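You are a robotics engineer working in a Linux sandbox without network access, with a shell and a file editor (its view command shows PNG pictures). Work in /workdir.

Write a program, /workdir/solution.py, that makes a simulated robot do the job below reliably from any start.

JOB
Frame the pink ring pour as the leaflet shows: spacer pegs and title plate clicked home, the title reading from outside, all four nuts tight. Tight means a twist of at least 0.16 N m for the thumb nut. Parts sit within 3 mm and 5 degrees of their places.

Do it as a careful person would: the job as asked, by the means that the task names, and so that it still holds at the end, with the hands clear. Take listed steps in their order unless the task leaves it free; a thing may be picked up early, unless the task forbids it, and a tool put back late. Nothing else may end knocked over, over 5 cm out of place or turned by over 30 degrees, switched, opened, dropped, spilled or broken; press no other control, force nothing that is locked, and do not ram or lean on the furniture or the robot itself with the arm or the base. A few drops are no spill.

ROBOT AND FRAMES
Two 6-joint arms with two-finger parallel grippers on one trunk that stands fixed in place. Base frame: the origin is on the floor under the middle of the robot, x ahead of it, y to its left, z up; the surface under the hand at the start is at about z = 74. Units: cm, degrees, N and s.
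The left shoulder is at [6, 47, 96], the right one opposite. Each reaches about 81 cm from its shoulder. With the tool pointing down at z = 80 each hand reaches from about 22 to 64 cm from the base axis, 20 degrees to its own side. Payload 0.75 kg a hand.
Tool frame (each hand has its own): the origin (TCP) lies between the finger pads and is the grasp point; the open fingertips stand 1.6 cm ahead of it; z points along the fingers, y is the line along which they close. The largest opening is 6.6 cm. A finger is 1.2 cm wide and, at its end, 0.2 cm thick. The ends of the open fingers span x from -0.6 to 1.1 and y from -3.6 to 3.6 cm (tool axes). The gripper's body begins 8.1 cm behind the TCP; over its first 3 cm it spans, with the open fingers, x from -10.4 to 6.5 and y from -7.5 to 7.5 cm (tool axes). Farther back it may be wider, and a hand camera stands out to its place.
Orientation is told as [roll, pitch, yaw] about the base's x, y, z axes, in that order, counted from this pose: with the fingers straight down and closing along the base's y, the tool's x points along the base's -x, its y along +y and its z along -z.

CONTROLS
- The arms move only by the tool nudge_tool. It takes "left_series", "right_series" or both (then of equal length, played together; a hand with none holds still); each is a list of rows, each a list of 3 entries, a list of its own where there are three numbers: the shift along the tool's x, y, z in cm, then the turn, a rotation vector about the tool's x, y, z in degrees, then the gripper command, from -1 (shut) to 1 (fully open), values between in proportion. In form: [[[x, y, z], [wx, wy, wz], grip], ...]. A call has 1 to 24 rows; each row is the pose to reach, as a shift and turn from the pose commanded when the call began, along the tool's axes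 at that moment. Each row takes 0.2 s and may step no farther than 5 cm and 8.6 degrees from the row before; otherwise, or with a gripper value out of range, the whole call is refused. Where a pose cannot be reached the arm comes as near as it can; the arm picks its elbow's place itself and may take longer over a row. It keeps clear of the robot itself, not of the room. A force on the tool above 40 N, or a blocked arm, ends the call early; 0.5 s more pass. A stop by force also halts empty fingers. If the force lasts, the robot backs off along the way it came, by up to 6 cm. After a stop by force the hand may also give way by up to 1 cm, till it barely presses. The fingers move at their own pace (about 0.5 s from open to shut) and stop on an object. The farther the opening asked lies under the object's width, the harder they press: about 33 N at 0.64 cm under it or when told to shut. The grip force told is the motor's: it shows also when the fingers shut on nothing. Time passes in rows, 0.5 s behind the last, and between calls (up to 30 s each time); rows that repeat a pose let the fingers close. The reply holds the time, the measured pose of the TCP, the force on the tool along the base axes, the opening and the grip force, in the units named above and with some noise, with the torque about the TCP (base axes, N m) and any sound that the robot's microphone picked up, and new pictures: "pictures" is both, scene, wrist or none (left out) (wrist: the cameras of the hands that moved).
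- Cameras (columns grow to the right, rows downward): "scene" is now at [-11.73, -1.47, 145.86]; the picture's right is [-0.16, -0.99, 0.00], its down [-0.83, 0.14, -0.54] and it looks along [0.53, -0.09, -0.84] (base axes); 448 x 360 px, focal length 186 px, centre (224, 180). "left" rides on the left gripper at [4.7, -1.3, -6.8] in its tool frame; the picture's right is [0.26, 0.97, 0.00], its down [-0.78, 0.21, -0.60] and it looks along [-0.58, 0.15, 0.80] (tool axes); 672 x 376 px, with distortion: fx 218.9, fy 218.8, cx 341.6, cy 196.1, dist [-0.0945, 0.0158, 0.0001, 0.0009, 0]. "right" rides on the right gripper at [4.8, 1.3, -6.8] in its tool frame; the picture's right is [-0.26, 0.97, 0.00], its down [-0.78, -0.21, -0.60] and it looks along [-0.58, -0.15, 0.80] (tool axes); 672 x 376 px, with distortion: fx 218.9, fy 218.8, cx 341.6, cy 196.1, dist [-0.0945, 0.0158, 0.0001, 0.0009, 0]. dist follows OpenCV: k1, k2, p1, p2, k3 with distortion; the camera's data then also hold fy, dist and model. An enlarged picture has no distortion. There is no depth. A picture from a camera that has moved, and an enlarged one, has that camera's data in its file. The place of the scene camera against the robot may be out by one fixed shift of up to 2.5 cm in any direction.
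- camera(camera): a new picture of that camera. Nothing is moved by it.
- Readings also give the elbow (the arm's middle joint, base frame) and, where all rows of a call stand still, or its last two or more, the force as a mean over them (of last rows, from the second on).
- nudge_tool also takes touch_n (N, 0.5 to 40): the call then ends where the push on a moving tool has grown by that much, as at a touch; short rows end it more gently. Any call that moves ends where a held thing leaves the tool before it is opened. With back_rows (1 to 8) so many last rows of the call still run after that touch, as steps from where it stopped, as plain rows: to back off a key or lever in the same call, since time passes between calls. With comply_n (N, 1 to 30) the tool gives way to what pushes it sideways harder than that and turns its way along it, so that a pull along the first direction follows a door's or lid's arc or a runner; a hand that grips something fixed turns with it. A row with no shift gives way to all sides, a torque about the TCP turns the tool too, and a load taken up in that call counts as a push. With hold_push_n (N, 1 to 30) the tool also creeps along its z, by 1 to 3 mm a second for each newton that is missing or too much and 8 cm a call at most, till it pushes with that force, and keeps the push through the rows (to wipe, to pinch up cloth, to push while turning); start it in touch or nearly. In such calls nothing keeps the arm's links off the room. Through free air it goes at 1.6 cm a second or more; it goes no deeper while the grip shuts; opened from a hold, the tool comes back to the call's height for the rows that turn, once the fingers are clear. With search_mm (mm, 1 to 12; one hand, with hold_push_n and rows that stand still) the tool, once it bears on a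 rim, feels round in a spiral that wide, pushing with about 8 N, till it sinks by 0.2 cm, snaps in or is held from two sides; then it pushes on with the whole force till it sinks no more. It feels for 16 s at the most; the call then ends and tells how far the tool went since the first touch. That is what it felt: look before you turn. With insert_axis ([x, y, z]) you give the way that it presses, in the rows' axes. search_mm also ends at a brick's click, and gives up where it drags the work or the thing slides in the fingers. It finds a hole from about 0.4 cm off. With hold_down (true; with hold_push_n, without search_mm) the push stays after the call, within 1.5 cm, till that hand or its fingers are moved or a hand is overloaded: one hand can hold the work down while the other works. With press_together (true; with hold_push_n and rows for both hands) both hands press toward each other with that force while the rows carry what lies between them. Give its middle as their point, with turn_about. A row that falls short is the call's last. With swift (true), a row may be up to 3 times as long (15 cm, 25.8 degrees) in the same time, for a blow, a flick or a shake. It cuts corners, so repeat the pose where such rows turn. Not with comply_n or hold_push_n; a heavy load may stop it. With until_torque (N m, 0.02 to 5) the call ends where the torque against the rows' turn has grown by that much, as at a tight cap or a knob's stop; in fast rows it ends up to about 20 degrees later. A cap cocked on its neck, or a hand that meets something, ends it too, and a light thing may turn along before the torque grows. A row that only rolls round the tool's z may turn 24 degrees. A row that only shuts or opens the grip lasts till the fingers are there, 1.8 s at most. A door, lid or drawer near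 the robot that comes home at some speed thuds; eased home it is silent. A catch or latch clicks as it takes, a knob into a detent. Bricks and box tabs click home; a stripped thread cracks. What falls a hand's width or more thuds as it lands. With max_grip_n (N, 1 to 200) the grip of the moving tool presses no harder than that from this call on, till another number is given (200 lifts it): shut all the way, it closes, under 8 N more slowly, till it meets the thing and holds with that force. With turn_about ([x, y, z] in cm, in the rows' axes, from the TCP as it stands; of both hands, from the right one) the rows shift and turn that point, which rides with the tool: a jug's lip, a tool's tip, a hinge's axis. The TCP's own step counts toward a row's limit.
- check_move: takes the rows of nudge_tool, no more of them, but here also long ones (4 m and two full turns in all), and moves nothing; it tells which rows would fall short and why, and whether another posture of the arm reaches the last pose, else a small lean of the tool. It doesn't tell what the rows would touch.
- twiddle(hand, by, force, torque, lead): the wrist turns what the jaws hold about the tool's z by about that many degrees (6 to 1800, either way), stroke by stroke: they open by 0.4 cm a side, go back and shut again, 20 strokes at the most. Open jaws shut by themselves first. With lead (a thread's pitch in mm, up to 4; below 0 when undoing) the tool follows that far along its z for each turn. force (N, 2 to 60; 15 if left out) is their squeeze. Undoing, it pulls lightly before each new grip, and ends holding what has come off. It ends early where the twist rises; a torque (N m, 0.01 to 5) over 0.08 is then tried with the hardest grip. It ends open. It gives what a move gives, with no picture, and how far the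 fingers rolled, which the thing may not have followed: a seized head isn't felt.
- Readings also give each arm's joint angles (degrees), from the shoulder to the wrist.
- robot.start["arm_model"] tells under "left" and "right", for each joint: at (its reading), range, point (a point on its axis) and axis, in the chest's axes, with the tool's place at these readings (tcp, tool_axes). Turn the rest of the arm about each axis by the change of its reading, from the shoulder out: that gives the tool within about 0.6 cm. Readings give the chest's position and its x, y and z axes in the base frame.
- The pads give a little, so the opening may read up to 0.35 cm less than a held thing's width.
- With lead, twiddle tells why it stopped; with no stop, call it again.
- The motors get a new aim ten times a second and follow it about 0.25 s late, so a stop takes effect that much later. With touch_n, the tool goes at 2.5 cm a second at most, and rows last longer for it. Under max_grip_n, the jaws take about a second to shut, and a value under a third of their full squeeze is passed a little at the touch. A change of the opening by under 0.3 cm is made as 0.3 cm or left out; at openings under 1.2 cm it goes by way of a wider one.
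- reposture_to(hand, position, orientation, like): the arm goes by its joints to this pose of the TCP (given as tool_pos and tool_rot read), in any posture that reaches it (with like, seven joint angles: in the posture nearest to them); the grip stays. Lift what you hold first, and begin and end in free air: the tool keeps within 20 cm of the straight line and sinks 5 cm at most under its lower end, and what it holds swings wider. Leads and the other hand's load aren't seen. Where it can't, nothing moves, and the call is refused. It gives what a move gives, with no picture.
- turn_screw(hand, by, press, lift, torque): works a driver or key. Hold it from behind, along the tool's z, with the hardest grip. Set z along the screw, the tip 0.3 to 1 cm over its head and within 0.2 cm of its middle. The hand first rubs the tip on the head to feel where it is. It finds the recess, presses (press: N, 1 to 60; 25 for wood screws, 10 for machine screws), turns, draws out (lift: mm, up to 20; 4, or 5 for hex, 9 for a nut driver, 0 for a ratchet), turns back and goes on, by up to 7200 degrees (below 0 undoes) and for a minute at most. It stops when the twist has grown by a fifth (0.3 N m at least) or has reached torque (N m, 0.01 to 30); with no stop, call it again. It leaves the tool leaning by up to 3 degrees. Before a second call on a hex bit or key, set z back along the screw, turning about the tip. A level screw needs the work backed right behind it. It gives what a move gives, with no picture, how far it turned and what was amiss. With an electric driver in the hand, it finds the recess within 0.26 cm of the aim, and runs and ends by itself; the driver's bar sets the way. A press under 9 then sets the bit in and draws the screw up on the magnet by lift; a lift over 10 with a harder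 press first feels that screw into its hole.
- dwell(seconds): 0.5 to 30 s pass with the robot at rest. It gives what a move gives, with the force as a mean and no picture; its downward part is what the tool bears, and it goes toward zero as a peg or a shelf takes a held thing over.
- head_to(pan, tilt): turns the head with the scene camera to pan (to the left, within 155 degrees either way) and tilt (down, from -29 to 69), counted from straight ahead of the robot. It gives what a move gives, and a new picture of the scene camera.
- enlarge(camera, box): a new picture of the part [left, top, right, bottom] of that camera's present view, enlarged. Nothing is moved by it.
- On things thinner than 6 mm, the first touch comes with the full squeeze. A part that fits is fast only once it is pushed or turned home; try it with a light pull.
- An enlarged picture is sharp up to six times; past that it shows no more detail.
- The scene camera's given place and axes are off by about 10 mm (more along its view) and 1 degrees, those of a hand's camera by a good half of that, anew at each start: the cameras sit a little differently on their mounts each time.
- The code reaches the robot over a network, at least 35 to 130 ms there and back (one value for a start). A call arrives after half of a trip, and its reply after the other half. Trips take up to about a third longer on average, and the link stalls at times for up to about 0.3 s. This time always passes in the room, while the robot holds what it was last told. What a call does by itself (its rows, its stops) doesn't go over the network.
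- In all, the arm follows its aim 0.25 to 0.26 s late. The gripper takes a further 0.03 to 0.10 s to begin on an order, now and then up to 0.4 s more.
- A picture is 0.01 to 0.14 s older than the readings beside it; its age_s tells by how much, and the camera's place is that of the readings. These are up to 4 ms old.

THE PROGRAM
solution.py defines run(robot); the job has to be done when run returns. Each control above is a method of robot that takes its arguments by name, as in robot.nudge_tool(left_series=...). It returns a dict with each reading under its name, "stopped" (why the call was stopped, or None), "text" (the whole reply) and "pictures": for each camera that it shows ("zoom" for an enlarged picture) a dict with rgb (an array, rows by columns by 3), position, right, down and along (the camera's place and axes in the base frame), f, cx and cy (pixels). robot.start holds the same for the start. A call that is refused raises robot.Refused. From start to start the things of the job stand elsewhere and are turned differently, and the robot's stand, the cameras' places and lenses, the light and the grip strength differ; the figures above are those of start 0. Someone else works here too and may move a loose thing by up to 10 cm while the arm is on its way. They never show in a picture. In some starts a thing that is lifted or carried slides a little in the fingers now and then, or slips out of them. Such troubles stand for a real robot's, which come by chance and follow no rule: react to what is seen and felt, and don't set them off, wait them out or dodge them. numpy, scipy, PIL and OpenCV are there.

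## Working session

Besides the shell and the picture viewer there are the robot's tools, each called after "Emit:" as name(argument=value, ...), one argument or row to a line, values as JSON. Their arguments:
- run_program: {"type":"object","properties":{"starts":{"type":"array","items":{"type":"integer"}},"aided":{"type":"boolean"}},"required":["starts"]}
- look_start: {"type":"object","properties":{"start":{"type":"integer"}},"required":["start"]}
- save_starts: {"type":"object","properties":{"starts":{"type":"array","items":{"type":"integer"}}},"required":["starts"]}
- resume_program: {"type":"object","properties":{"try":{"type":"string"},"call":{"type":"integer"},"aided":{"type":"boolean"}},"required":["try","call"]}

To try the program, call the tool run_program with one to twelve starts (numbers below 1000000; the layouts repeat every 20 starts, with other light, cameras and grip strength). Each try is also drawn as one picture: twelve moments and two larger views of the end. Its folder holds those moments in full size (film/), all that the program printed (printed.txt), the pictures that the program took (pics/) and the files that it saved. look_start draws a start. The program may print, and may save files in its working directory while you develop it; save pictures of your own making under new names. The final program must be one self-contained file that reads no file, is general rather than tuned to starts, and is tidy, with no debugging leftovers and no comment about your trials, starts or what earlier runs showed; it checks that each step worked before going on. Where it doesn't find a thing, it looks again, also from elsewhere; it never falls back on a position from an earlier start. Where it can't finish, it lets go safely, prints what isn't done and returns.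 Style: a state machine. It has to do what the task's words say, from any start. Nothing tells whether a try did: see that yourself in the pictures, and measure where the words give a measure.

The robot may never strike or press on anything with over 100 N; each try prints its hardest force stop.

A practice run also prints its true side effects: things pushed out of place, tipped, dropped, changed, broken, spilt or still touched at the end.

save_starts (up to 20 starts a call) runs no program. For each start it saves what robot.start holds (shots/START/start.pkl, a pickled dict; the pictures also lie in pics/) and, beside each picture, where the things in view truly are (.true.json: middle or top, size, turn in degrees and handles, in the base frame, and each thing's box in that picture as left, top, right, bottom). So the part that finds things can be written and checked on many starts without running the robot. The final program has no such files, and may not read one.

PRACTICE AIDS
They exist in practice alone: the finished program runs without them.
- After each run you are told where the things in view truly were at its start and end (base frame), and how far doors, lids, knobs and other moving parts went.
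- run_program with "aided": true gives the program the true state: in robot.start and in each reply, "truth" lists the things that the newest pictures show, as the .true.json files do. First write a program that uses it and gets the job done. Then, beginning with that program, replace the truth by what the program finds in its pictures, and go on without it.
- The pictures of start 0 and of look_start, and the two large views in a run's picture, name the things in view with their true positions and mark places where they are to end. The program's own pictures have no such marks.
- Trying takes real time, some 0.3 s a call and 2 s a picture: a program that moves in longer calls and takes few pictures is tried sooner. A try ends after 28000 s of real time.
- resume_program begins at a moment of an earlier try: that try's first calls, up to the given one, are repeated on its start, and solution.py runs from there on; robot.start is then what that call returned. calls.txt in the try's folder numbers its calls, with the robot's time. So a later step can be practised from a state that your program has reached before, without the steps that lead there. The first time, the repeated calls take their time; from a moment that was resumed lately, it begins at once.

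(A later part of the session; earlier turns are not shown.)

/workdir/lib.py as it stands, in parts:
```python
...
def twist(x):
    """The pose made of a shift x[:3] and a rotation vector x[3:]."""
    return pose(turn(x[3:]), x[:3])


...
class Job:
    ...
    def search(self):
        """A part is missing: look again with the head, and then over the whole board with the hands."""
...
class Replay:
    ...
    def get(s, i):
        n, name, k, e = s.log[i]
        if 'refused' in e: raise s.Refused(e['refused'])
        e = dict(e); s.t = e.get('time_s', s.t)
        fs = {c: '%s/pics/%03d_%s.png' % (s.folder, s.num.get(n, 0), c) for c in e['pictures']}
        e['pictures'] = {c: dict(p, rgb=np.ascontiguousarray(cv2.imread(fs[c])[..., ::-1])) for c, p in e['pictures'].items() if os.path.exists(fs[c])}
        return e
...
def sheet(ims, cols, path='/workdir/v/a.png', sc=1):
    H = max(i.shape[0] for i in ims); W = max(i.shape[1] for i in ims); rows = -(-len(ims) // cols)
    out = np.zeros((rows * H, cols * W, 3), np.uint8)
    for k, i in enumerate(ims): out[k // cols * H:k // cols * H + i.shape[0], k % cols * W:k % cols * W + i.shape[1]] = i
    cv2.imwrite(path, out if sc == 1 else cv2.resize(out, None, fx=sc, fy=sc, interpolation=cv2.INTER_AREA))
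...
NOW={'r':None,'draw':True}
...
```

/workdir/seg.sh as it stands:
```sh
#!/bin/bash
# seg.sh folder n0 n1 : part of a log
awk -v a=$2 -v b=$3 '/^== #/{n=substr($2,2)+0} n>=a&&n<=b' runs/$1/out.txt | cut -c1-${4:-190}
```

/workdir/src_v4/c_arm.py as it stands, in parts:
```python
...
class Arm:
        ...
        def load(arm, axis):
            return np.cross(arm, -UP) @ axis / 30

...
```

View /workdir/runs/036_start45/film.png

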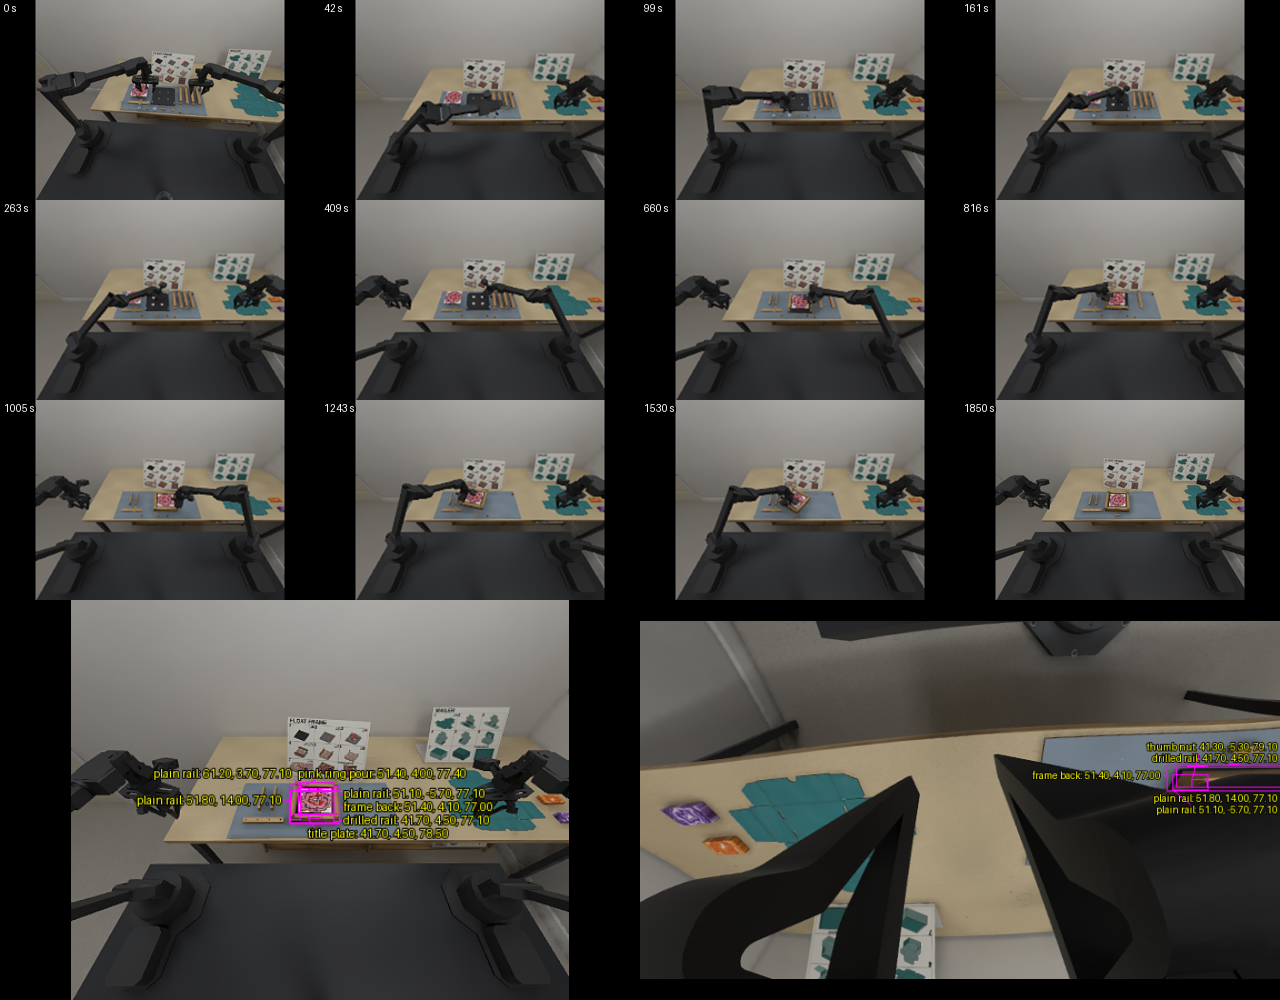

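```bash
cd /workdir; ./seg.sh 036_start45 150 196 200; echo ....; ./seg.sh 036_start45 252 300 200 | head -60
```

```text
== #156 241s insert
  watch #161 True [52.1   3.92 75.72 -0.57  0.  ] 0.0s
  locate #161 [52.11  3.93 75.74 -0.79  0.22] d [ 0.01  0.    0.02  0.16  0.15 -0.23]
  held #161 True [   0.02   -0.01    1.2    38.17 -144.41  -14.29] w 2.44
    bring #162 h 1.76 -> 1.79 F [-8.7  7.6  2. ]
  lineup 0.81 #168 tip [56.31 -0.35 76.87] miss [-0.02  0.02  0.01] rot [ 0.45  0.   -0.31] F [-5.8  5.7  1.5] w 2.44
    bring #169 h 0.75 -> 0.83 F [-7.2  7.3  2.4]
    rub #170 r 0.22 tip [56.41 -0.43 76.79] F [-4.1  4.9  3.7]
== #179 278s verify
  watch #181 True [52.18  3.79 75.72 -0.62  0.  ] 0.0s
  locate #181 [52.22  3.81 75.73 -0.82  0.13] d [ 0.04  0.02  0.01  0.11  0.07 -0.21]
  examine spacer peg #182 q 0.95 [56.21 -0.35 76.75 -0.98  7.53] (was [56.41 -0.5  76.52 -0.82  0.13]) 0.4s
  measured #182 spacer peg [-0.2   0.15  0.23 -0.15  7.65] fast False
== #182 278s fasten
fasten: no hand reaches the title plate on the frame
== #182 278s recover
== #185 284s verify
  watch #188 True [52.2   3.79 75.72 -0.62  0.  ] 0.1s
  locate #188 [52.21  3.79 75.71 -0.76  0.11] d [ 0.01 -0.   -0.01  0.08  0.08 -0.14]
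  examine spacer peg #189 q 0.92 [56.22 -0.38 76.73 -0.53  7.53] (was [56.41 -0.52 76.5  -0.76  0.11]) 0.4s
  measured #189 spacer peg [-0.19  0.13  0.23  0.23  7.64] fast False
== #189 286s fasten
fasten: no hand reaches the title plate on the frame
== #189 286s recover
== #192 292s verify
  watch #195 True [52.2   3.79 75.72 -0.62  0.  ] 0.0s
  locate #195 [52.2   3.79 75.7  -0.75  0.13] d [ 0.01 -0.01 -0.02  0.08  0.1  -0.13]
  examine spacer peg #196 q 0.92 [56.21 -0.38 76.73 -1.73  7.54] (was [56.4  -0.52 76.49 -0.75  0.13]) 0.4s
  measured #196 spacer peg [-0.19  0.14  0.24 -0.97  7.66] fast False
== #196 295s fasten
fasten: no hand reaches the title plate on the frame
== #196 295s recover
....
== #252 354s fasten
fasten: no hand reaches the title plate on the frame
== #252 354s recover
== #255 359s verify
  watch #258 True [52.2   3.79 75.72 -0.61  0.  ] 0.0s
  locate #258 [52.22  3.8  75.73 -0.74  0.12] d [ 0.03  0.    0.01  0.09  0.08 -0.13]
  examine spacer peg #259 q 0.93 [56.22 -0.38 76.75 -0.52  7.52] (was [56.42 -0.51 76.52 -0.74  0.12]) 0.4s
  measured #259 spacer peg [-0.2   0.13  0.24  0.23  7.64] fast False
== #259 361s choose
  plan 0.2s back [52.2   3.79 75.72 -0.61  0.  ] seat 0 stay True
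== #259 361s take
  examine spacer peg #263 q 0.93 [56.21 -0.4  76.73 -0.52  7.35] (was [56.22 -0.38 76.75 -0.52  7.52]) 0.4s
  grasp right #273 tip [56.25 -0.43 76.37] miss [-0.07 -0.03  0.19] rot [-0.69  0.21  0.08] F [-0.6  0.3  4.8] w 2.44
== #274 386s insert
  watch #278 True [52.66  3.79 75.72 -1.01  0.  ] 0.5s
  locate #278 [52.66  3.79 75.72 -1.01  0.  ] d [0. 0. 0. 0. 0. 0.]
  held #278 True [   0.05    0.01    1.33   57.62 -138.66  -16.4 ] w 2.44
    bring #279 h 1.35 -> 0.69 F [-11.2  -7.7  -0.5]
  lineup 0.83 #281 tip [56.78 -0.53 77.01] miss [-0.04  0.04 -0.52] rot [-0.27 -0.23  0.01] F [-7.4 -5.6 -1.5] w 2.44
    bring #282 h 0.75 -> 0.26 F [-9.6 -7.6 -0.2]
    rub #283 r 0.22 tip [57.38 -0.81 76.47] F [-5.6 -4.8  1.1]
    #285 403s nudge_tool: heard: snap
== #288 408s verify
  watch #290 True [53.15  3.41 75.72  0.7   0.  ] 0.1s
  locate #290 [53.14  3.41 75.72  0.68  0.12] d [-0.01  0.    0.   -0.08  0.09 -0.02]
  examine spacer peg #291 q 0.90 [57.41 -0.78 76.55  0.68  0.44] (was [57.44 -0.79 76.52  0.68  0.12]) 0.5s
  measured #291 spacer peg [-0.03  0.01  0.03  0.    0.5 ] fast True
== #291 408s choose
== #291 408s take_painting
  examine picture #294 q 0.96 [55.43 27.23 76.88 -0.3   0.1 ] (was [55.41 27.24 77.01 -0.25  0.17]) 0.1s
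```

```bash
cd /workdir; ./seg.sh 036_start58 50 75 250; echo ....; ./seg.sh 036_start58 158 215 250
```

```text
== #50 90s survey
  watch #51 True [52.06  9.05 75.57 -0.01  0.  ] 0.0s
  survey 2.0s picture [55.  32.6 -0.1]; upper rail [ 53.9 -23.8  -0.1]; drilled rail [ 54.  -18.1  -0.1]; lower rail [54.  -7.1 -0.4]; upper rail [ 54.  -12.6  -0.1]; spacer peg [38.7 47.7 -0.2]; spacer peg [46.1 43.5 -0.2]; spacer peg [39.3 42.5 -0.
== #54 90s choose
  plan 0.4s back [52.06  9.05 75.57 -0.01  0.  ] seat 2 stay True
== #54 90s take
  examine spacer peg #57 q 0.94 [37.57 30.98 75.96 -0.32  0.1 ] (was [37.87 31.13 75.97 -0.15  0.  ]) 0.3s
take: the fingers missed the spacer peg
== #62 105s recover
== #65 109s survey
  watch #67 True [52.06  9.04 75.57 -0.02  0.  ] 0.0s
  survey 2.0s picture [55.  32.6 -0.1]; upper rail [ 53.9 -23.8  -0.1]; drilled rail [ 54.  -18.2  -0.1]; lower rail [54.  -7.1 -0.4]; upper rail [ 54.  -12.6  -0.1]; spacer peg [37.9 37.7 -0.2]; spacer peg [38.7 47.7 -0.2]; spacer peg [46.1 43.5 -0.
== #70 111s choose
  plan 0.4s back [52.06  9.04 75.57 -0.02  0.  ] seat 2 stay True
== #70 111s take
  examine spacer peg #73 q 0.96 [45.68 43.21 75.91 -0.64  0.04] (was [46.11 43.51 75.97 -0.16  0.  ]) 0.3s
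  grasp left #80 tip [45.62 43.16 75.18] miss [-0.06 -0.05 -0.09] rot [ 0.05  0.09 -0.09] F [-1.4  0.3  2.8] w 2.46
....
== #159 249s verify
  watch #161 True [52.04  9.02 75.57 -0.14  0.  ] 0.0s
  locate #161 [51.98  9.03 75.55 -0.1   0.06] d [-0.07  0.01 -0.02 -0.05  0.03  0.04]
  examine spacer peg #162 q 0.92 [56.28 13.22 76.49 -0.03  4.13] (was [56.24 13.28 76.34 -0.1   0.06]) 0.4s
  measured #162 spacer peg [ 0.04 -0.06  0.15  0.07  4.14] fast True
== #162 249s choose
  plan 0.3s back [52.04  9.02 75.57 -0.14  0.  ] seat 0 stay True
== #162 249s take
  examine spacer peg #165 q 0.20 [40.03 38.86 76.65 -9.16 37.87] (was [37.89 37.73 75.97 -0.16  0.  ]) 5.3s
take: the spacer peg is not where it was seen
== #165 255s recover
== #168 264s survey
  watch #170 True [52.08  9.02 75.57 -0.16  0.  ] 0.0s
  survey 2.7s picture [55.  32.6 -0. ]; upper rail [ 53.9 -23.8  -0.1]; drilled rail [ 54.  -18.2  -0.1]; lower rail [54.  -7.1 -0.4]; upper rail [ 54.  -12.6  -0.1]; spacer peg [39.6 11.9 -0.2]; thumb nut [37.2  3.3 -0.2]; thumb nut [ 48.9 -29.7  -0
== #173 268s choose
  plan 0.3s back [52.08  9.02 75.57 -0.16  0.  ] seat 0 stay True
== #173 268s take
  examine spacer peg #176 q 0.89 [39.54 11.67 75.92  0.99 32.55] (was [39.63 11.93 75.97 -0.16  0.  ]) 0.4s
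  examine spacer peg #179 q 0.90 [39.49 11.75 75.87  0.93 32.4 ] (was [39.54 11.67 75.92  0.99 32.55]) 0.4s
take: the fingers do not get down round the spacer peg
== #184 287s recover
    #185 288s nudge_tool: stopped in row 1 (left hand): the force on the tool passed its limit at 40 N (the readings are from after the stop); the commanded pose is now the measured one
recover: the left arm was stopped: stopped in row 1 (left hand): the force on the tool passed its limit at 40 N (the readings are from after the stop); the commanded pose is now the measured one
== #185 288s recover
== #189 293s survey
  watch #191 True [52.37  8.98 75.57 -0.11  0.  ] 0.0s
  survey 2.7s picture [55.  32.6 -0. ]; drilled rail [ 54.  -18.2  -0.1]; upper rail [ 53.9 -23.8  -0.1]; lower rail [54.  -7.1 -0.5]; upper rail [ 54.  -12.6  -0.1]; spacer peg [40.2  9.3 -0.2]; thumb nut [37.2  3.3 -0.2]; thumb nut [ 48.9 -29.7  -0
== #194 297s choose
  plan 0.3s back [52.37  8.98 75.57 -0.11  0.  ] seat 0 stay True
== #194 297s take
  examine spacer peg #197 q 0.95 [39.8   9.09 75.91 -0.14 32.34] (was [40.22  9.32 75.97 -0.15  0.  ]) 0.4s
  examine spacer peg #200 q 0.90 [39.76  9.22 75.9  -0.14 32.23] (was [39.8   9.09 75.91 -0.14 32.34]) 0.4s
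  grasp left #205 tip [39.8   9.67 75.5 ] miss [-0.09  0.21  0.01] rot [ 0.62  0.09 -0.15] F [-4.8  4.6  3.4] w 2.46
== #206 320s insert
  watch #210 True [52.29  8.98 75.57 -0.12  0.  ] 0.0s
  locate #210 [52.3   8.99 75.54 -0.34  0.37] d [ 0.01  0.   -0.03 -0.25  0.27 -0.23]
  held #210 True [   0.03   -0.03    1.15 -127.46  -95.34   23.47] w 2.46
    bring #211 h 1.67 -> 1.36 F [ 8.9 -6.5 -3.5]
  lineup 0.94 #217 tip [56.56  4.77 76.78] miss [-0.02 -0.01 -0.29] rot [-0.02 -0.03  0.03] F [-8.8  6.7  1.5] w 2.46
    bring #218 h 0.75 -> 0.85 F [-11.9   9.4   6.7]
    rub #219 r 0.22 tip [56.7   4.58 76.42] F [ 3.1 -1.6  7.3]
```

```bash
cd /workdir; cat pp.py; grep "survey" runs/036_start58/out.txt | head -8 | sed 's/upper rail [^;]*;//g; s/lower rail [^;]*;//g; s/drilled rail [^;]*;//g; s/thumb nut [^;]*;//g' | cut -c1-250; python3 pp.py 3 0.62 036_start58:56,57,69,70,164,175,176,178,179
```

```text
"""pp.py cols scale folder:n[:cam] ... : show the pictures of some calls"""
from lib import *
import functools
@functools.lru_cache(None)
def rp(f): return Replay('runs/'+f)
def pic(folder,n):
    r=rp(folder); i=[e[0] for e in r.log].index(n); ps=r.get(i)['pictures']; im=list(ps.values())[0]['rgb'][...,::-1].copy()
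    cv2.putText(im,'%s #%d'%(folder[4:],n),(4,14),0,0.5,(0,255,255),1); return im
if __name__=='__main__':
    ims=[]; 
    for a in sys.argv[3:]:
        f,ns=a.split(':'); ims+=[pic(f,int(n)) for n in ns.split(',')]
    ims=[cv2.resize(i,None,fx=376/i.shape[0],fy=376/i.shape[0],interpolation=cv2.INTER_AREA)[:,:672] for i in ims]
    sheet(ims,int(sys.argv[1]),sc=float(sys.argv[2]))
== #50 90s survey
  survey 2.0s picture [55.  32.6 -0.1];     spacer peg [38.7 47.7 -0.2]; spacer peg [46.1 43.5 -0.2]; spacer peg [39.3 42.5 -0.2]; spacer peg [37.9 31.1 -0.2];     title plate [ 35.   11.5 155.4]
== #65 109s survey
  survey 2.0s picture [55.  32.6 -0.1];     spacer peg [37.9 37.7 -0.2]; spacer peg [38.7 47.7 -0.2]; spacer peg [46.1 43.5 -0.2]; spacer peg [39.3 42.5 -0.2];     title plate [ 35.   11.5 155.4]
== #168 264s survey
  survey 2.7s picture [55.  32.6 -0. ];     spacer peg [39.6 11.9 -0.2];     title plate [ 35.   11.5 155.4]
== #189 293s survey
  survey 2.7s picture [55.  32.6 -0. ];     spacer peg [40.2  9.3 -0.2];     title plate [ 35.   11.5 155.4]
```

View /workdir/v/a.png

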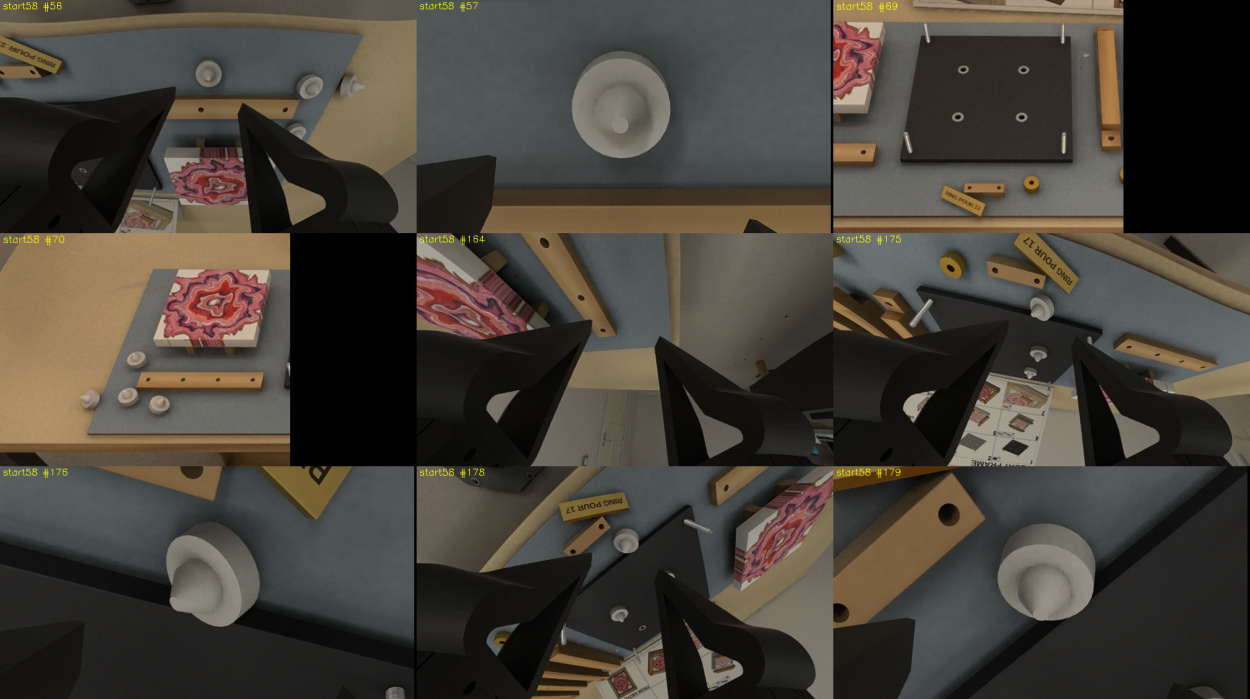

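```bash
cd /workdir; ./seg.sh 036_start58 70 160 170 | grep -v "watch\|locate\|bring\|rub"; python3 - <<'EOF'
import pickle
L=pickle.load(open('/workdir/runs/036_start58/log.pkl','rb'))
for n,name,k,e in L:
    if 180<=n<=189: print(n,name,e.get('time_s'),e.get('left_tool_pos'),e.get('left_tool_rot'),e.get('left_contact_force'),e.get('left_width'),len(k.get('left_series',[])), e.get('stopped'))
EOF
```

```text
== #70 111s choose
  plan 0.4s back [52.06  9.04 75.57 -0.02  0.  ] seat 2 stay True
== #70 111s take
  examine spacer peg #73 q 0.96 [45.68 43.21 75.91 -0.64  0.04] (was [46.11 43.51 75.97 -0.16  0.  ]) 0.3s
  grasp left #80 tip [45.62 43.16 75.18] miss [-0.06 -0.05 -0.09] rot [ 0.05  0.09 -0.09] F [-1.4  0.3  2.8] w 2.46
== #81 130s insert
  held #85 True [   0.25   -0.06    0.89  -23.52 -178.16   -3.63] w 2.46
  lineup 0.82 #91 tip [47.73 13.35 76.48] miss [ 0.   -0.01 -0.11] rot [ 0.39 -0.4   0.04] F [-1.3  0.1  3. ] w 2.46
    #95 150s nudge_tool: heard: snap
== #98 155s verify
  examine spacer peg #101 q 0.95 [47.65 13.3  76.49  0.06  0.42] (was [47.66 13.3  76.38  0.06  0.15]) 0.3s
  measured #101 spacer peg [-0.01 -0.    0.11 -0.    0.57] fast True
== #101 155s choose
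  plan 0.4s back [52.    9.03 75.57  0.01  0.  ] seat 3 stay True
== #101 155s take
  examine spacer peg #104 q 0.98 [38.75 48.4  75.16 -0.39 33.13] (was [38.72 47.73 75.97 -0.16  0.  ]) 0.3s
  examine spacer peg #108 q 0.93 [38.87 48.41 75.18 -0.54 32.82] (was [38.75 48.4  75.16 -0.39 33.13]) 0.3s
  grasp left #113 tip [38.99 48.11 74.8 ] miss [-0.03 -0.1  -0.05] rot [0.01 0.16 0.2 ] F [-1.5 -0.6  3.1] w 2.43
== #114 178s insert
  held #119 True [  0.11  -0.08   1.17 168.12 -44.65 -23.42] w 2.43
  lineup 0.82 #124 tip [47.68  4.88 76.78] miss [-0.03  0.04  0.01] rot [ 0.26 -0.15 -0.05] F [-3.5  3.6  1.6] w 2.43
    #129 205s nudge_tool: heard: snap
== #132 210s verify
  examine spacer peg #135 q 0.84 [47.67  4.81 76.41 -0.09  0.24] (was [47.68  4.8  76.39 -0.09  0.15]) 1.8s
  measured #135 spacer peg [-0.01  0.01  0.02  0.    0.36] fast True
== #135 210s choose
  plan 0.3s back [51.97  9.05 75.57 -0.04  0.  ] seat 1 stay True
== #135 210s take
  examine spacer peg #138 q 0.96 [38.89 42.44 75.97 -0.87  0.09] (was [39.31 42.53 75.97 -0.16  0.  ]) 0.4s
  grasp left #143 tip [38.9  42.35 75.46] miss [ 0.02 -0.1  -0.06] rot [-0.23 -0.2  -0.24] F [-0.2  0.   1. ] w 2.43
== #144 224s insert
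  held #148 True [   0.22   -0.07    1.1   -86.58 -148.83    4.27] w 2.43
  lineup 1.09 #152 tip [56.22 13.33 76.94] miss [-0.02 -0.03 -0.19] rot [-0.23  0.22  0.03] F [-8.1  6.1  1.2] w 2.43
    #156 244s nudge_tool: heard: snap
== #159 249s verify
  examine spacer peg #162 q 0.92 [56.28 13.22 76.49 -0.03  4.13] (was [56.24 13.28 76.34 -0.1   0.06]) 0.4s
  measured #162 spacer peg [ 0.04 -0.06  0.15  0.07  4.14] fast True
180 nudge_tool 282.7 [38.54, 11.2, 78.69] [19.2, 2.2, -46.6] [-0.5, -1.2, 1.7] 3.75 6 None
181 nudge_tool 283.9 [38.74, 11.31, 78.0] [19.2, 2.2, -46.7] [-2.2, 0.6, 7.0] 3.72 3 None
182 nudge_tool 285.1 [38.74, 11.3, 77.99] [19.6, 1.9, -46.5] [-3.6, 0.2, 17.1] 3.69 3 None
183 nudge_tool 286.2 [38.74, 11.3, 77.97] [19.2, 1.7, -46.6] [-5.4, 0.6, 22.2] 3.66 3 None
184 nudge_tool 287.4 [38.76, 11.29, 77.91] [18.1, 1.8, -46.9] [-10.1, 4.4, 31.6] 3.63 3 None
185 nudge_tool 288.2 [39.6, 11.71, 77.22] [18.0, 1.2, -46.5] [1.4, -1.1, -1.6] 4.41 2 stopped in row 1 (left hand): the force on the tool passed its limit at 40 N (the readings are from after the stop); the commanded pose is now the measured one
186 nudge_tool 289.4 [39.88, 11.92, 77.37] [18.3, 1.2, -46.3] [3.2, -1.6, 0.1] 5.19 2 None
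187 nudge_tool 291.6 [38.45, 10.21, 83.58] [18.0, 0.0, -46.7] [-0.6, -1.0, -2.5] 5.22 8 None
188 reposture_to 292.4 [38.47, 10.17, 83.63] [18.0, 0.0, -46.7] [0.1, 1.2, -3.0] 5.22 0 None
189 reposture_to 293.1 [38.51, 10.13, 83.72] [18.0, -0.1, -46.7] [0.3, -0.3, -2.9] 5.22 0 None
```

```bash
cd /workdir; python3 - <<'EOF'
import pickle
L=pickle.load(open('/workdir/runs/036_start58/log.pkl','rb'))
print([(n,name,k.get('camera')) for n,name,k,e in L if 70<=n<=165 and e.get('pictures')])
EOF
python3 pp.py 3 0.62 036_start58:72,83,103,107,116,133,137,146,160
```

```text
[(70, 'enlarge', 'scene'), (72, 'camera', 'left'), (73, 'enlarge', 'left'), (83, 'camera', 'left'), (84, 'enlarge', 'left'), (85, 'enlarge', 'scene'), (99, 'camera', 'left'), (100, 'enlarge', 'scene'), (101, 'enlarge', 'left'), (103, 'camera', 'left'), (104, 'enlarge', 'left'), (107, 'camera', 'left'), (108, 'enlarge', 'left'), (117, 'camera', 'left'), (118, 'enlarge', 'left'), (119, 'enlarge', 'scene'), (133, 'camera', 'left'), (134, 'enlarge', 'scene'), (135, 'enlarge', 'left'), (137, 'camera', 'left'), (138, 'enlarge', 'left'), (146, 'camera', 'left'), (147, 'enlarge', 'left'), (148, 'enlarge', 'scene'), (160, 'camera', 'left'), (161, 'enlarge', 'scene'), (162, 'enlarge', 'left'), (164, 'camera', 'left'), (165, 'enlarge', 'left')]Traceback (most recent call last):
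  File "/workdir/pp.py", line 12, in <module>
    f,ns=a.split(':'); ims+=[pic(f,int(n)) for n in ns.split(',')]
                             ~~~^^^^^^^^^^
  File "/workdir/pp.py", line 7, in pic
    r=rp(folder); i=[e[0] for e in r.log].index(n); ps=r.get(i)['pictures']; im=list(ps.values())[0]['rgb'][...,::-1].copy()
                                                                                ~~~~~~~~~~~~~~~~~^^^
IndexError: list index out of range
```

```bash
cd /workdir; python3 pp.py 3 0.62 036_start58:72,83,103,107,117,133,137,146,148
```

```text
(no output)
```

View /workdir/v/a.png

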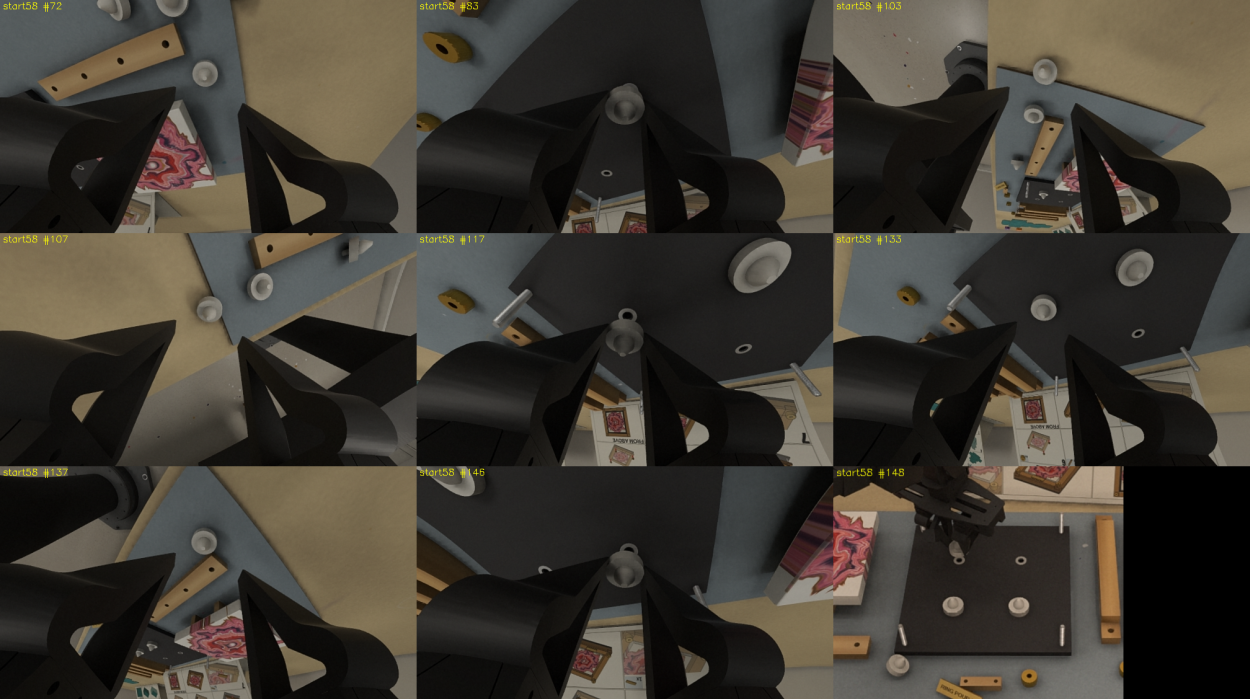

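```bash
cd /workdir; ./seg.sh 036_start27 140 170 220| grep -v "watch\|locate" | head -24; echo ...; ./seg.sh 036_start27 1040 1262 200 | grep -v "watch\|locate" | head -120
```

```text
== #143 220s verify
  examine spacer peg #146 q 0.92 [50.88 -1.79 76.58  0.03  0.5 ] (was [50.92 -1.81 76.52 -0.01  0.16]) 0.4s
  measured #146 spacer peg [-0.04  0.01  0.06  0.04  0.55] fast True
== #146 220s choose
  plan 0.2s back [46.74 -6.07 75.71  0.02  0.  ] seat 0 stay True
== #146 220s take
== #146 220s relay
  best_spot 0.7s spacer peg 1.96 [30.61  0.96 76.11 -0.19  0.  ]
  examine spacer peg #149 q 0.98 [29.77 21.29 76.17 -0.34  0.15] (was [29.68 21.56 76.11 -0.19  0.  ]) 0.4s
relay: the fingers missed the spacer peg
== #155 234s recover
== #158 238s survey
  survey 2.6s picture [49.8 17.3 -0. ]; upper rail [ 48.7 -39.   -0.1]; lower rail [ 48.8 -22.2  -0.1]; drilled rail [ 48.7 -33.4  -0.1]; upper rail [ 48.7 -27.8  -0.1]; spacer peg [33.7 25.1 -0.2]; thumb nut [ 32.2 -12.
== #163 241s choose
  plan 0.2s back [46.75 -6.07 75.71  0.03  0.  ] seat 0 stay True
== #163 241s take
== #163 241s relay
  best_spot 0.7s spacer peg 1.96 [30.62  0.95 76.11 -0.19  0.  ]
  examine spacer peg #166 q 0.90 [33.36 24.81 76.05 -7.6  32.6 ] (was [33.7  25.14 76.11 -0.19  0.  ]) 0.4s
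  examine spacer peg #169 q 0.94 [33.3  24.85 76.05 -7.64 32.69] (was [33.36 24.81 76.05 -7.6  32.6 ]) 0.4s
  grasp left #175 tip [33.52 25.12 75.59] miss [ 0.03  0.06 -0.04] rot [-0.07 -0.14 -0.05] F [-1.   0.   0.8] w 2.46
  held #179 True [   0.19   -0.04    1.02 -137.48 -105.39    7.3 ] w 2.46
    bring #180 h 1.22 -> 1.31 F [-1.5  5.1  1.7]
  lineup 0.35 #182 tip [30.63  0.94 75.87] miss [-0.05 -0.02 -0.04] rot [-0.01  0.06 -0.17] F [-1.8  5.5  2. ] w 2.46
...
== #1042 1733s verify
  examine thumb nut #1046 q 0.98 [ 48.15 -18.67  79.64 -43.06   0.95] (was [ 48.06 -18.7   79.79 -43.01   0.2 ]) 0.4s
  measured #1046 thumb nut [ 0.04  0.08 -0.15 -0.06  0.99] fast False
== #1046 1735s fasten
    centre #1055 h -0.15 nut [ 48.17 -18.63  79.79] moved [0.02 0.04] miss [0.03 0.05] over 0.31 True
    #1057 1748s nudge_tool: stopped in row 3 (right hand): the torque grew by the amount asked; the commanded pose is now the measured one
    roll #1057 138 j6 15 z 80.51 w 1.76 stopped in row 3 (right hand): the torque grew by the amount asked; the commanded pose is now the measured one
    #1060 1752s nudge_tool: stopped in row 3 (right hand): the torque grew by the amount asked; the commanded pose is now the measured one
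    roll #1060 54 j6 20 z 80.51 w 1.76 stopped in row 3 (right hand): the torque grew by the amount asked; the commanded pose is now the measured one
== #1063 1756s verify
  examine thumb nut #1067 q 0.95 [ 48.17 -18.67  79.64 -42.99   0.79] (was [ 48.08 -18.71  79.77 -42.99   0.19]) 0.4s
  measured #1067 thumb nut [ 0.04  0.09 -0.13  0.    0.7 ] fast True
== #1067 1758s choose
  plan 0.7s back [ 47.6   -4.76  75.71 -43.01   0.  ] seat 13 stay True
== #1067 1758s take
  examine title plate #1071 q 0.88 [ 29.67 -26.81  75.73 -64.96   1.74] (was [ 29.51 -26.64  75.71 110.91   0.  ]) 0.2s
  examine title plate #1075 q 0.86 [ 29.65 -26.8   75.78 -64.9    0.88] (was [ 29.67 -26.81  75.73 -64.96   1.74]) 1.5s
  grasp right #1082 tip [ 29.72 -26.89  75.37] miss [ 0.08 -0.08 -0.02] rot [-0.57  0.01  0.27] F [-2.4 -1.5  0.1] w 1.49
== #1083 1787s insert
  held #1087 True [   0.57    0.3    -0.14  124.3  -124.86   -3.95] w 1.49
    bring #1088 h 3.45 -> 3.41 F [ -8.1 -11.3   0. ]
  lineup 1.89 #1094 tip [41.16  2.19 79.23] miss [0.16 0.11 2.04] rot [ 0.53 -0.59  0.11] F [ -7.3 -10.8  17.2] w 1.49
    bring #1095 h 0.75 -> 2.17 F [ -7.9 -11.6  -0.5]
    rub #1096 r 0.22 tip [41.12  2.25 79.24] F [ 2.7  5.  13.4]
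== #1103 1819s insert
  held #1107 True [   0.39    0.02    0.48  125.91 -126.98   -5.87] w 1.49
    bring #1108 h 1.50 -> 1.73 F [1.5 3.6 1.2]
  lineup 0.70 #1115 tip [40.52  2.09 78.68] miss [-0.05  0.   -0.33] rot [ 0.05 -0.03  0.23] F [0.8 1.2 1. ] w 1.49
    bring #1116 h 0.75 -> 0.69 F [-3.3 -4.2  1.9]
    rub #1117 r 0.22 tip [40.71  2.19 78.63] F [4.2 6.4 9.5]
== #1124 1848s insert
  held #1128 True [   0.37    0.02    0.44 -126.06  127.93    3.08] w 1.49
    bring #1129 h 2.14 -> 2.16 F [ -7.6 -11.    0.3]
  lineup 0.69 #1138 tip [40.54  2.08 78.63] miss [-0.02  0.01 -0.9 ] rot [ 0.09  0.16 -0.  ] F [-4.3 -5.  -1.4] w 1.49
    bring #1139 h 0.75 -> 0.66 F [6.1 7.1 8.2]
    rub #1140 r 0.22 tip [40.7   2.24 78.61] F [0.2 0.8 9.2]
insert: the title plate does not go in
== #1147 1880s recover
  held #1153 True [   0.28   -0.      0.57 -127.1   127.12    2.59] w 1.49
    bring #1154 h 0.99 -> 0.93 F [-2.  -5.1  1.7]
  lineup 0.28 #1164 tip [30.55  0.82 74.96] miss [-0.07 -0.09  0.72] rot [-0.8   0.14 -0.13] F [-0.3  0.9  7.9] w 1.49
    bring #1165 h -0.30 -> 0.29 F [1.8 4.  3.7]
== #1167 1908s survey
  survey 3.5s title plate [30.6  1.  -0.2]
== #1172 1914s choose
  plan 0.7s back [ 47.64  -4.72  75.71 -43.05   0.  ] seat 13 stay True
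== #1172 1914s take
  examine title plate #1175 q 0.87 [ 30.58   0.98  75.96 179.66   8.03] (was [30.6   0.95 75.71 -0.2   0.  ]) 1.5s
  examine title plate #1179 q 0.90 [ 30.68   0.97  75.93 179.42   8.47] (was [ 30.58   0.98  75.96 179.66   8.03]) 0.2s
  grasp left #1184 tip [30.71  0.78 75.53] miss [ 0.04 -0.16 -0.15] rot [-0.05 -0.3  -0.31] F [-2.5  4.   3.6] w 1.49
== #1185 1941s insert
  held #1190 True [  0.14  -0.04   1.17 128.09 125.78  -0.4 ] w 1.49
    bring #1191 h 2.07 -> 1.84 F [-3.6  4.1  1.2]
  lineup 0.76 #1194 tip [40.61  2.22 79.31] miss [ 0.02  0.06 -0.62] rot [-0.21  0.4  -0.05] F [ 2.5 -3.   0.6] w 1.49
    bring #1195 h 0.75 -> 0.48 F [-2.5  2.9  1.3]
    rub #1196 r 0.22 tip [40.61  2.04 78.71] F [-3.8  4.   3.5]
    #1200 1968s nudge_tool: heard: snap
== #1203 1973s verify
  examine title plate #1206 q 0.88 [ 40.52   2.    79.04 -42.65   1.04] (was [ 40.51   1.99  79.   -42.87   0.29]) 0.2s
  measured #1206 title plate [0.   0.01 0.04 0.22 0.76] fast True
== #1206 1973s choose
== #1206 1973s turn_frame
  grip 0.2s right [ 0.   -9.8   1.75] n 14/14
  grasp right #1216 tip [ 40.9  -11.87  77.62] miss [-0.04 -0.    0.03] rot [-0.43  0.04 -0.12] F [-0.5 -0.5  5. ] w 2.33
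    lead #1219 True want [ 47.8   -4.77  75.71 -35.19   0.  ] w 2.35 F [-7.1 -4.9  0.1]
    lead #1221 True want [ 48.06  -4.79  75.71 -19.59   0.  ] w 2.42 F [-6.8 -4.1  0.7]
    lead #1223 False want [48.32 -4.8  75.71 -3.98  0.  ] w 2.67 F [-7.  -5.7 -0.8]
== #1227 2007s turn_frame
  grip 0.2s right [-2.5  -9.8   1.75] n 7/7
  grasp right #1236 tip [ 45.4  -14.64  77.45] miss [ 0.09 -0.02  0.16] rot [0.35 0.37 0.15] F [0.8 0.5 6.4] w 2.33
    lead #1239 True want [49.19 -5.16 75.71 -6.63  0.  ] w 2.37 F [-5.6 -5.1  0. ]
    lead #1241 False want [47.33 -5.73 75.71 -0.08  0.  ] w 2.71 F [14.  11.  -6.7]
== #1245 2027s turn_frame
  grip 0.2s right [-2.5  -9.8   1.75] n 6/6
  grasp right #1253 tip [ 45.38 -15.37  77.53] miss [ 0.02 -0.04  0.11] rot [-0.18 -0.06  0.15] F [-1.5 -0.9  2. ] w 2.33
    lead #1256 True want [48.86 -5.25 75.71 -3.97  0.  ] w 2.42 F [-7.1 -5.7  0.4]
    lead #1258 False want [46.81 -6.2  75.71 -0.08  0.  ] w 2.67 F [10.4  8.1 -5.5]
== #1262 2050s choose
The picture is framed.
END steps 108 setbacks 2 t 2057 filled 14
```

```bash
cd /workdir; python3 - <<'EOF'
from lib import *
f='runs/036_start27/'
ims=[cv2.imread(f+n) for n in ('f_1075_ex0.jpg','f_1087_held0.jpg','f_1107_held0.jpg','f_1128_held0.jpg','f_1153_held0.jpg','f_1190_held0.jpg')]
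print([i.shape for i in ims])
sheet(ims,3,sc=0.7)
EOF
```

```text
[(378, 672, 3), (378, 672, 3), (378, 672, 3), (378, 672, 3), (378, 672, 3), (378, 672, 3)]
```

View /workdir/v/a.png

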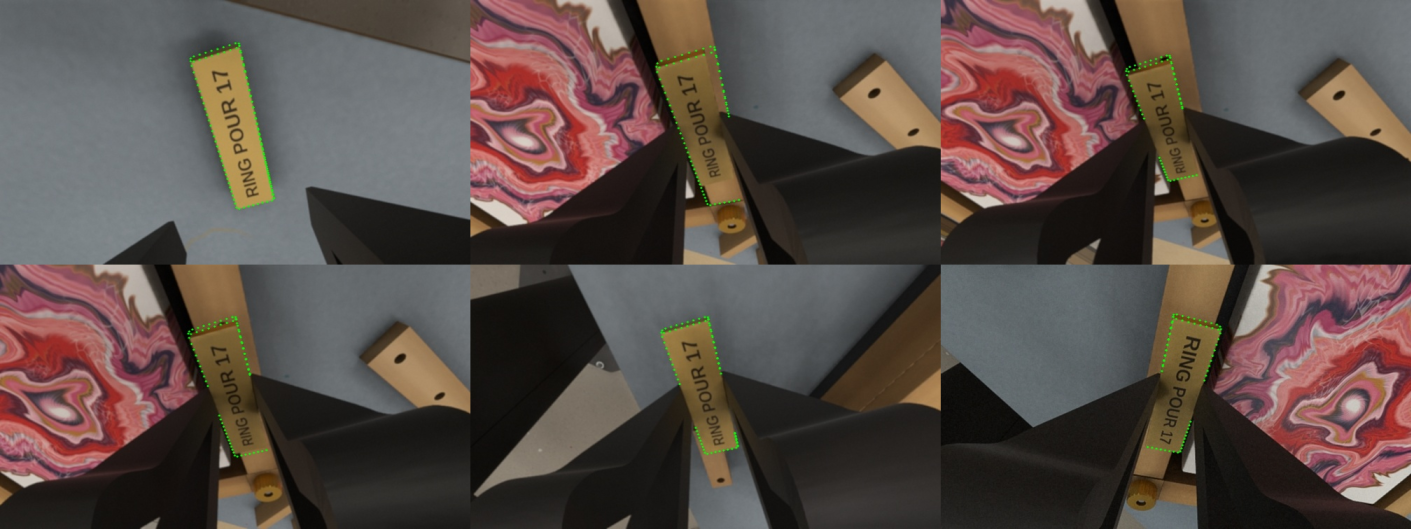

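```bash
cd /workdir; cat an12.py | head -30; cat > an21.py <<'EOF'
from an12 import *
import lib
NOW['draw']=False
rows=[]
for d in sorted(glob.glob('runs/03[56]_start*')):
    L=open(d+'/out.txt').read().split('\n')
    prev=None
    for i,l in enumerate(L):
        if l.startswith('== ') and l.split()[3]=='insert':
            n=int(l.split()[1][1:])
            try: _,_,job=pickle.load(open(d+'/ck_%04d_insert.pkl'%n,'rb'))
            except Exception as e: continue
            if job.hands.thing is None: continue
            h=[x for x in L[i+1:i+8] if x.startswith('  held')]
            if not h: continue
            v=np.array(re.search(r'\[(.*)\]',h[0])[1].split(),float)
            D=twist(v); H=job.hands.held
            rows.append((job.hands.thing.kind.name,d[5:],n,D[:3,3]-H[:3,3],np.degrees(np.arccos(np.clip(D[:3,2]@H[:3,2],-1,1))),job.tries))
for k in ('title plate','spacer peg','thumb nut','upper rail','lower rail','drilled rail','picture'):
    R=[r for r in rows if r[0]==k and r[5]==0]; A=np.array([np.r_[r[3],r[4]] for r in R])
    print(k,len(R),'median',np.median(A,0),'sd',A.std(0))
    for r in R:
        if np.linalg.norm(r[3]-np.median(A,0)[:3])>0.45: print('     ',r[1],r[2],r[3],'%.1f'%r[4])
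EOF
python3 an21.py
```

```text
from lib import *
def at(folder,ck):
    r=Replay('runs/'+folder); n,t,job=pickle.load(open(sorted(glob.glob('runs/%s/ck_%04d_*.pkl'%(folder,ck)))[-1],'rb'))
    attach(job,r); r.seek(n); NOW['r']=r; return r,job
if __name__=='__main__':
  for ck in (334,383,496):
    r,job=at('034_start0',ck); h,b=job.hands,job.bench
    target,view=h.hover(job.place,5.1)
    r.i-=1; r.n-=1; head=b.overhead(h.arm,[h.thing.solid()])[0]
    others=[h.thing.solid()]
    print('rail rel',twist_of(inverse(target)@h.thing.pose))
    for name,pic in (('wrist',view[0]),('head',head)):
        for tag,shape,rest in (('slab+studs',SLAB+STUDS,[(b.frame()[9:],b.back)]),('painting',[s.placed(PAINTING_SEAT.pose) for s in PAINTING],[]),('all',b.frame(),[])):
            f=Fit([pic],shape,b.seen_back,(1,1,.02,.1,.1,2),others=others+rest)
            print(name,tag,'%.2f'%f.quality,f.count,twist_of(inverse(b.seen_back)@f.pose),np.sqrt(np.diag(f.spread)))
        f=Fit([pic],LOWER_RAIL,h.thing.pose,(1,1,.3,1,1,2))
        print(name,'rail','%.2f'%f.quality,f.count,twist_of(inverse(h.thing.pose)@f.pose),np.sqrt(np.diag(f.spread)))
    if ck==334: sheet([drawn(view[0],[(b.frame(),b.seen_back)],2),drawn(head,[(b.frame(),b.seen_back),h.thing.solid()],2)],1)
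title plate 19 median [ 0.01  0.01 -0.01  2.74] sd [0.09 0.11 0.34 4.05]
      036_start27 1083 [ 0.34  0.19 -1.33] 3.3
spacer peg 132 median [ 0.   -0.01  0.    0.9 ] sd [0.07 0.07 0.05 1.17]
thumb nut 84 median [-0.01 -0.02 -0.01  0.84] sd [0.09 0.07 0.05 0.72]
upper rail 46 median [ 0.06 -0.02 -0.05  0.44] sd [0.12 0.05 0.16 0.97]
      036_start32 361 [0.46 0.05 0.64] 6.3
lower rail 23 median [-0.01  0.   -0.07  0.56] sd [0.12 0.06 0.1  0.34]
drilled rail 24 median [ 0.03  0.04 -0.01  0.63] sd [0.11 0.04 0.26 1.  ]
      036_start39 229 [-0.02  0.08 -0.52] 1.1
      036_start39 313 [ 0.03  0.1  -0.53] 1.0
      036_start58 302 [0.22 0.05 0.51] 3.8
picture 23 median [-0.08  0.06 -0.04  0.96] sd [0.18 0.05 0.19 0.28]
      035_start26 274 [ 0.36  0.14 -0.11] 1.1
      036_start23 233 [-0.33  0.15  0.33] 1.3
```

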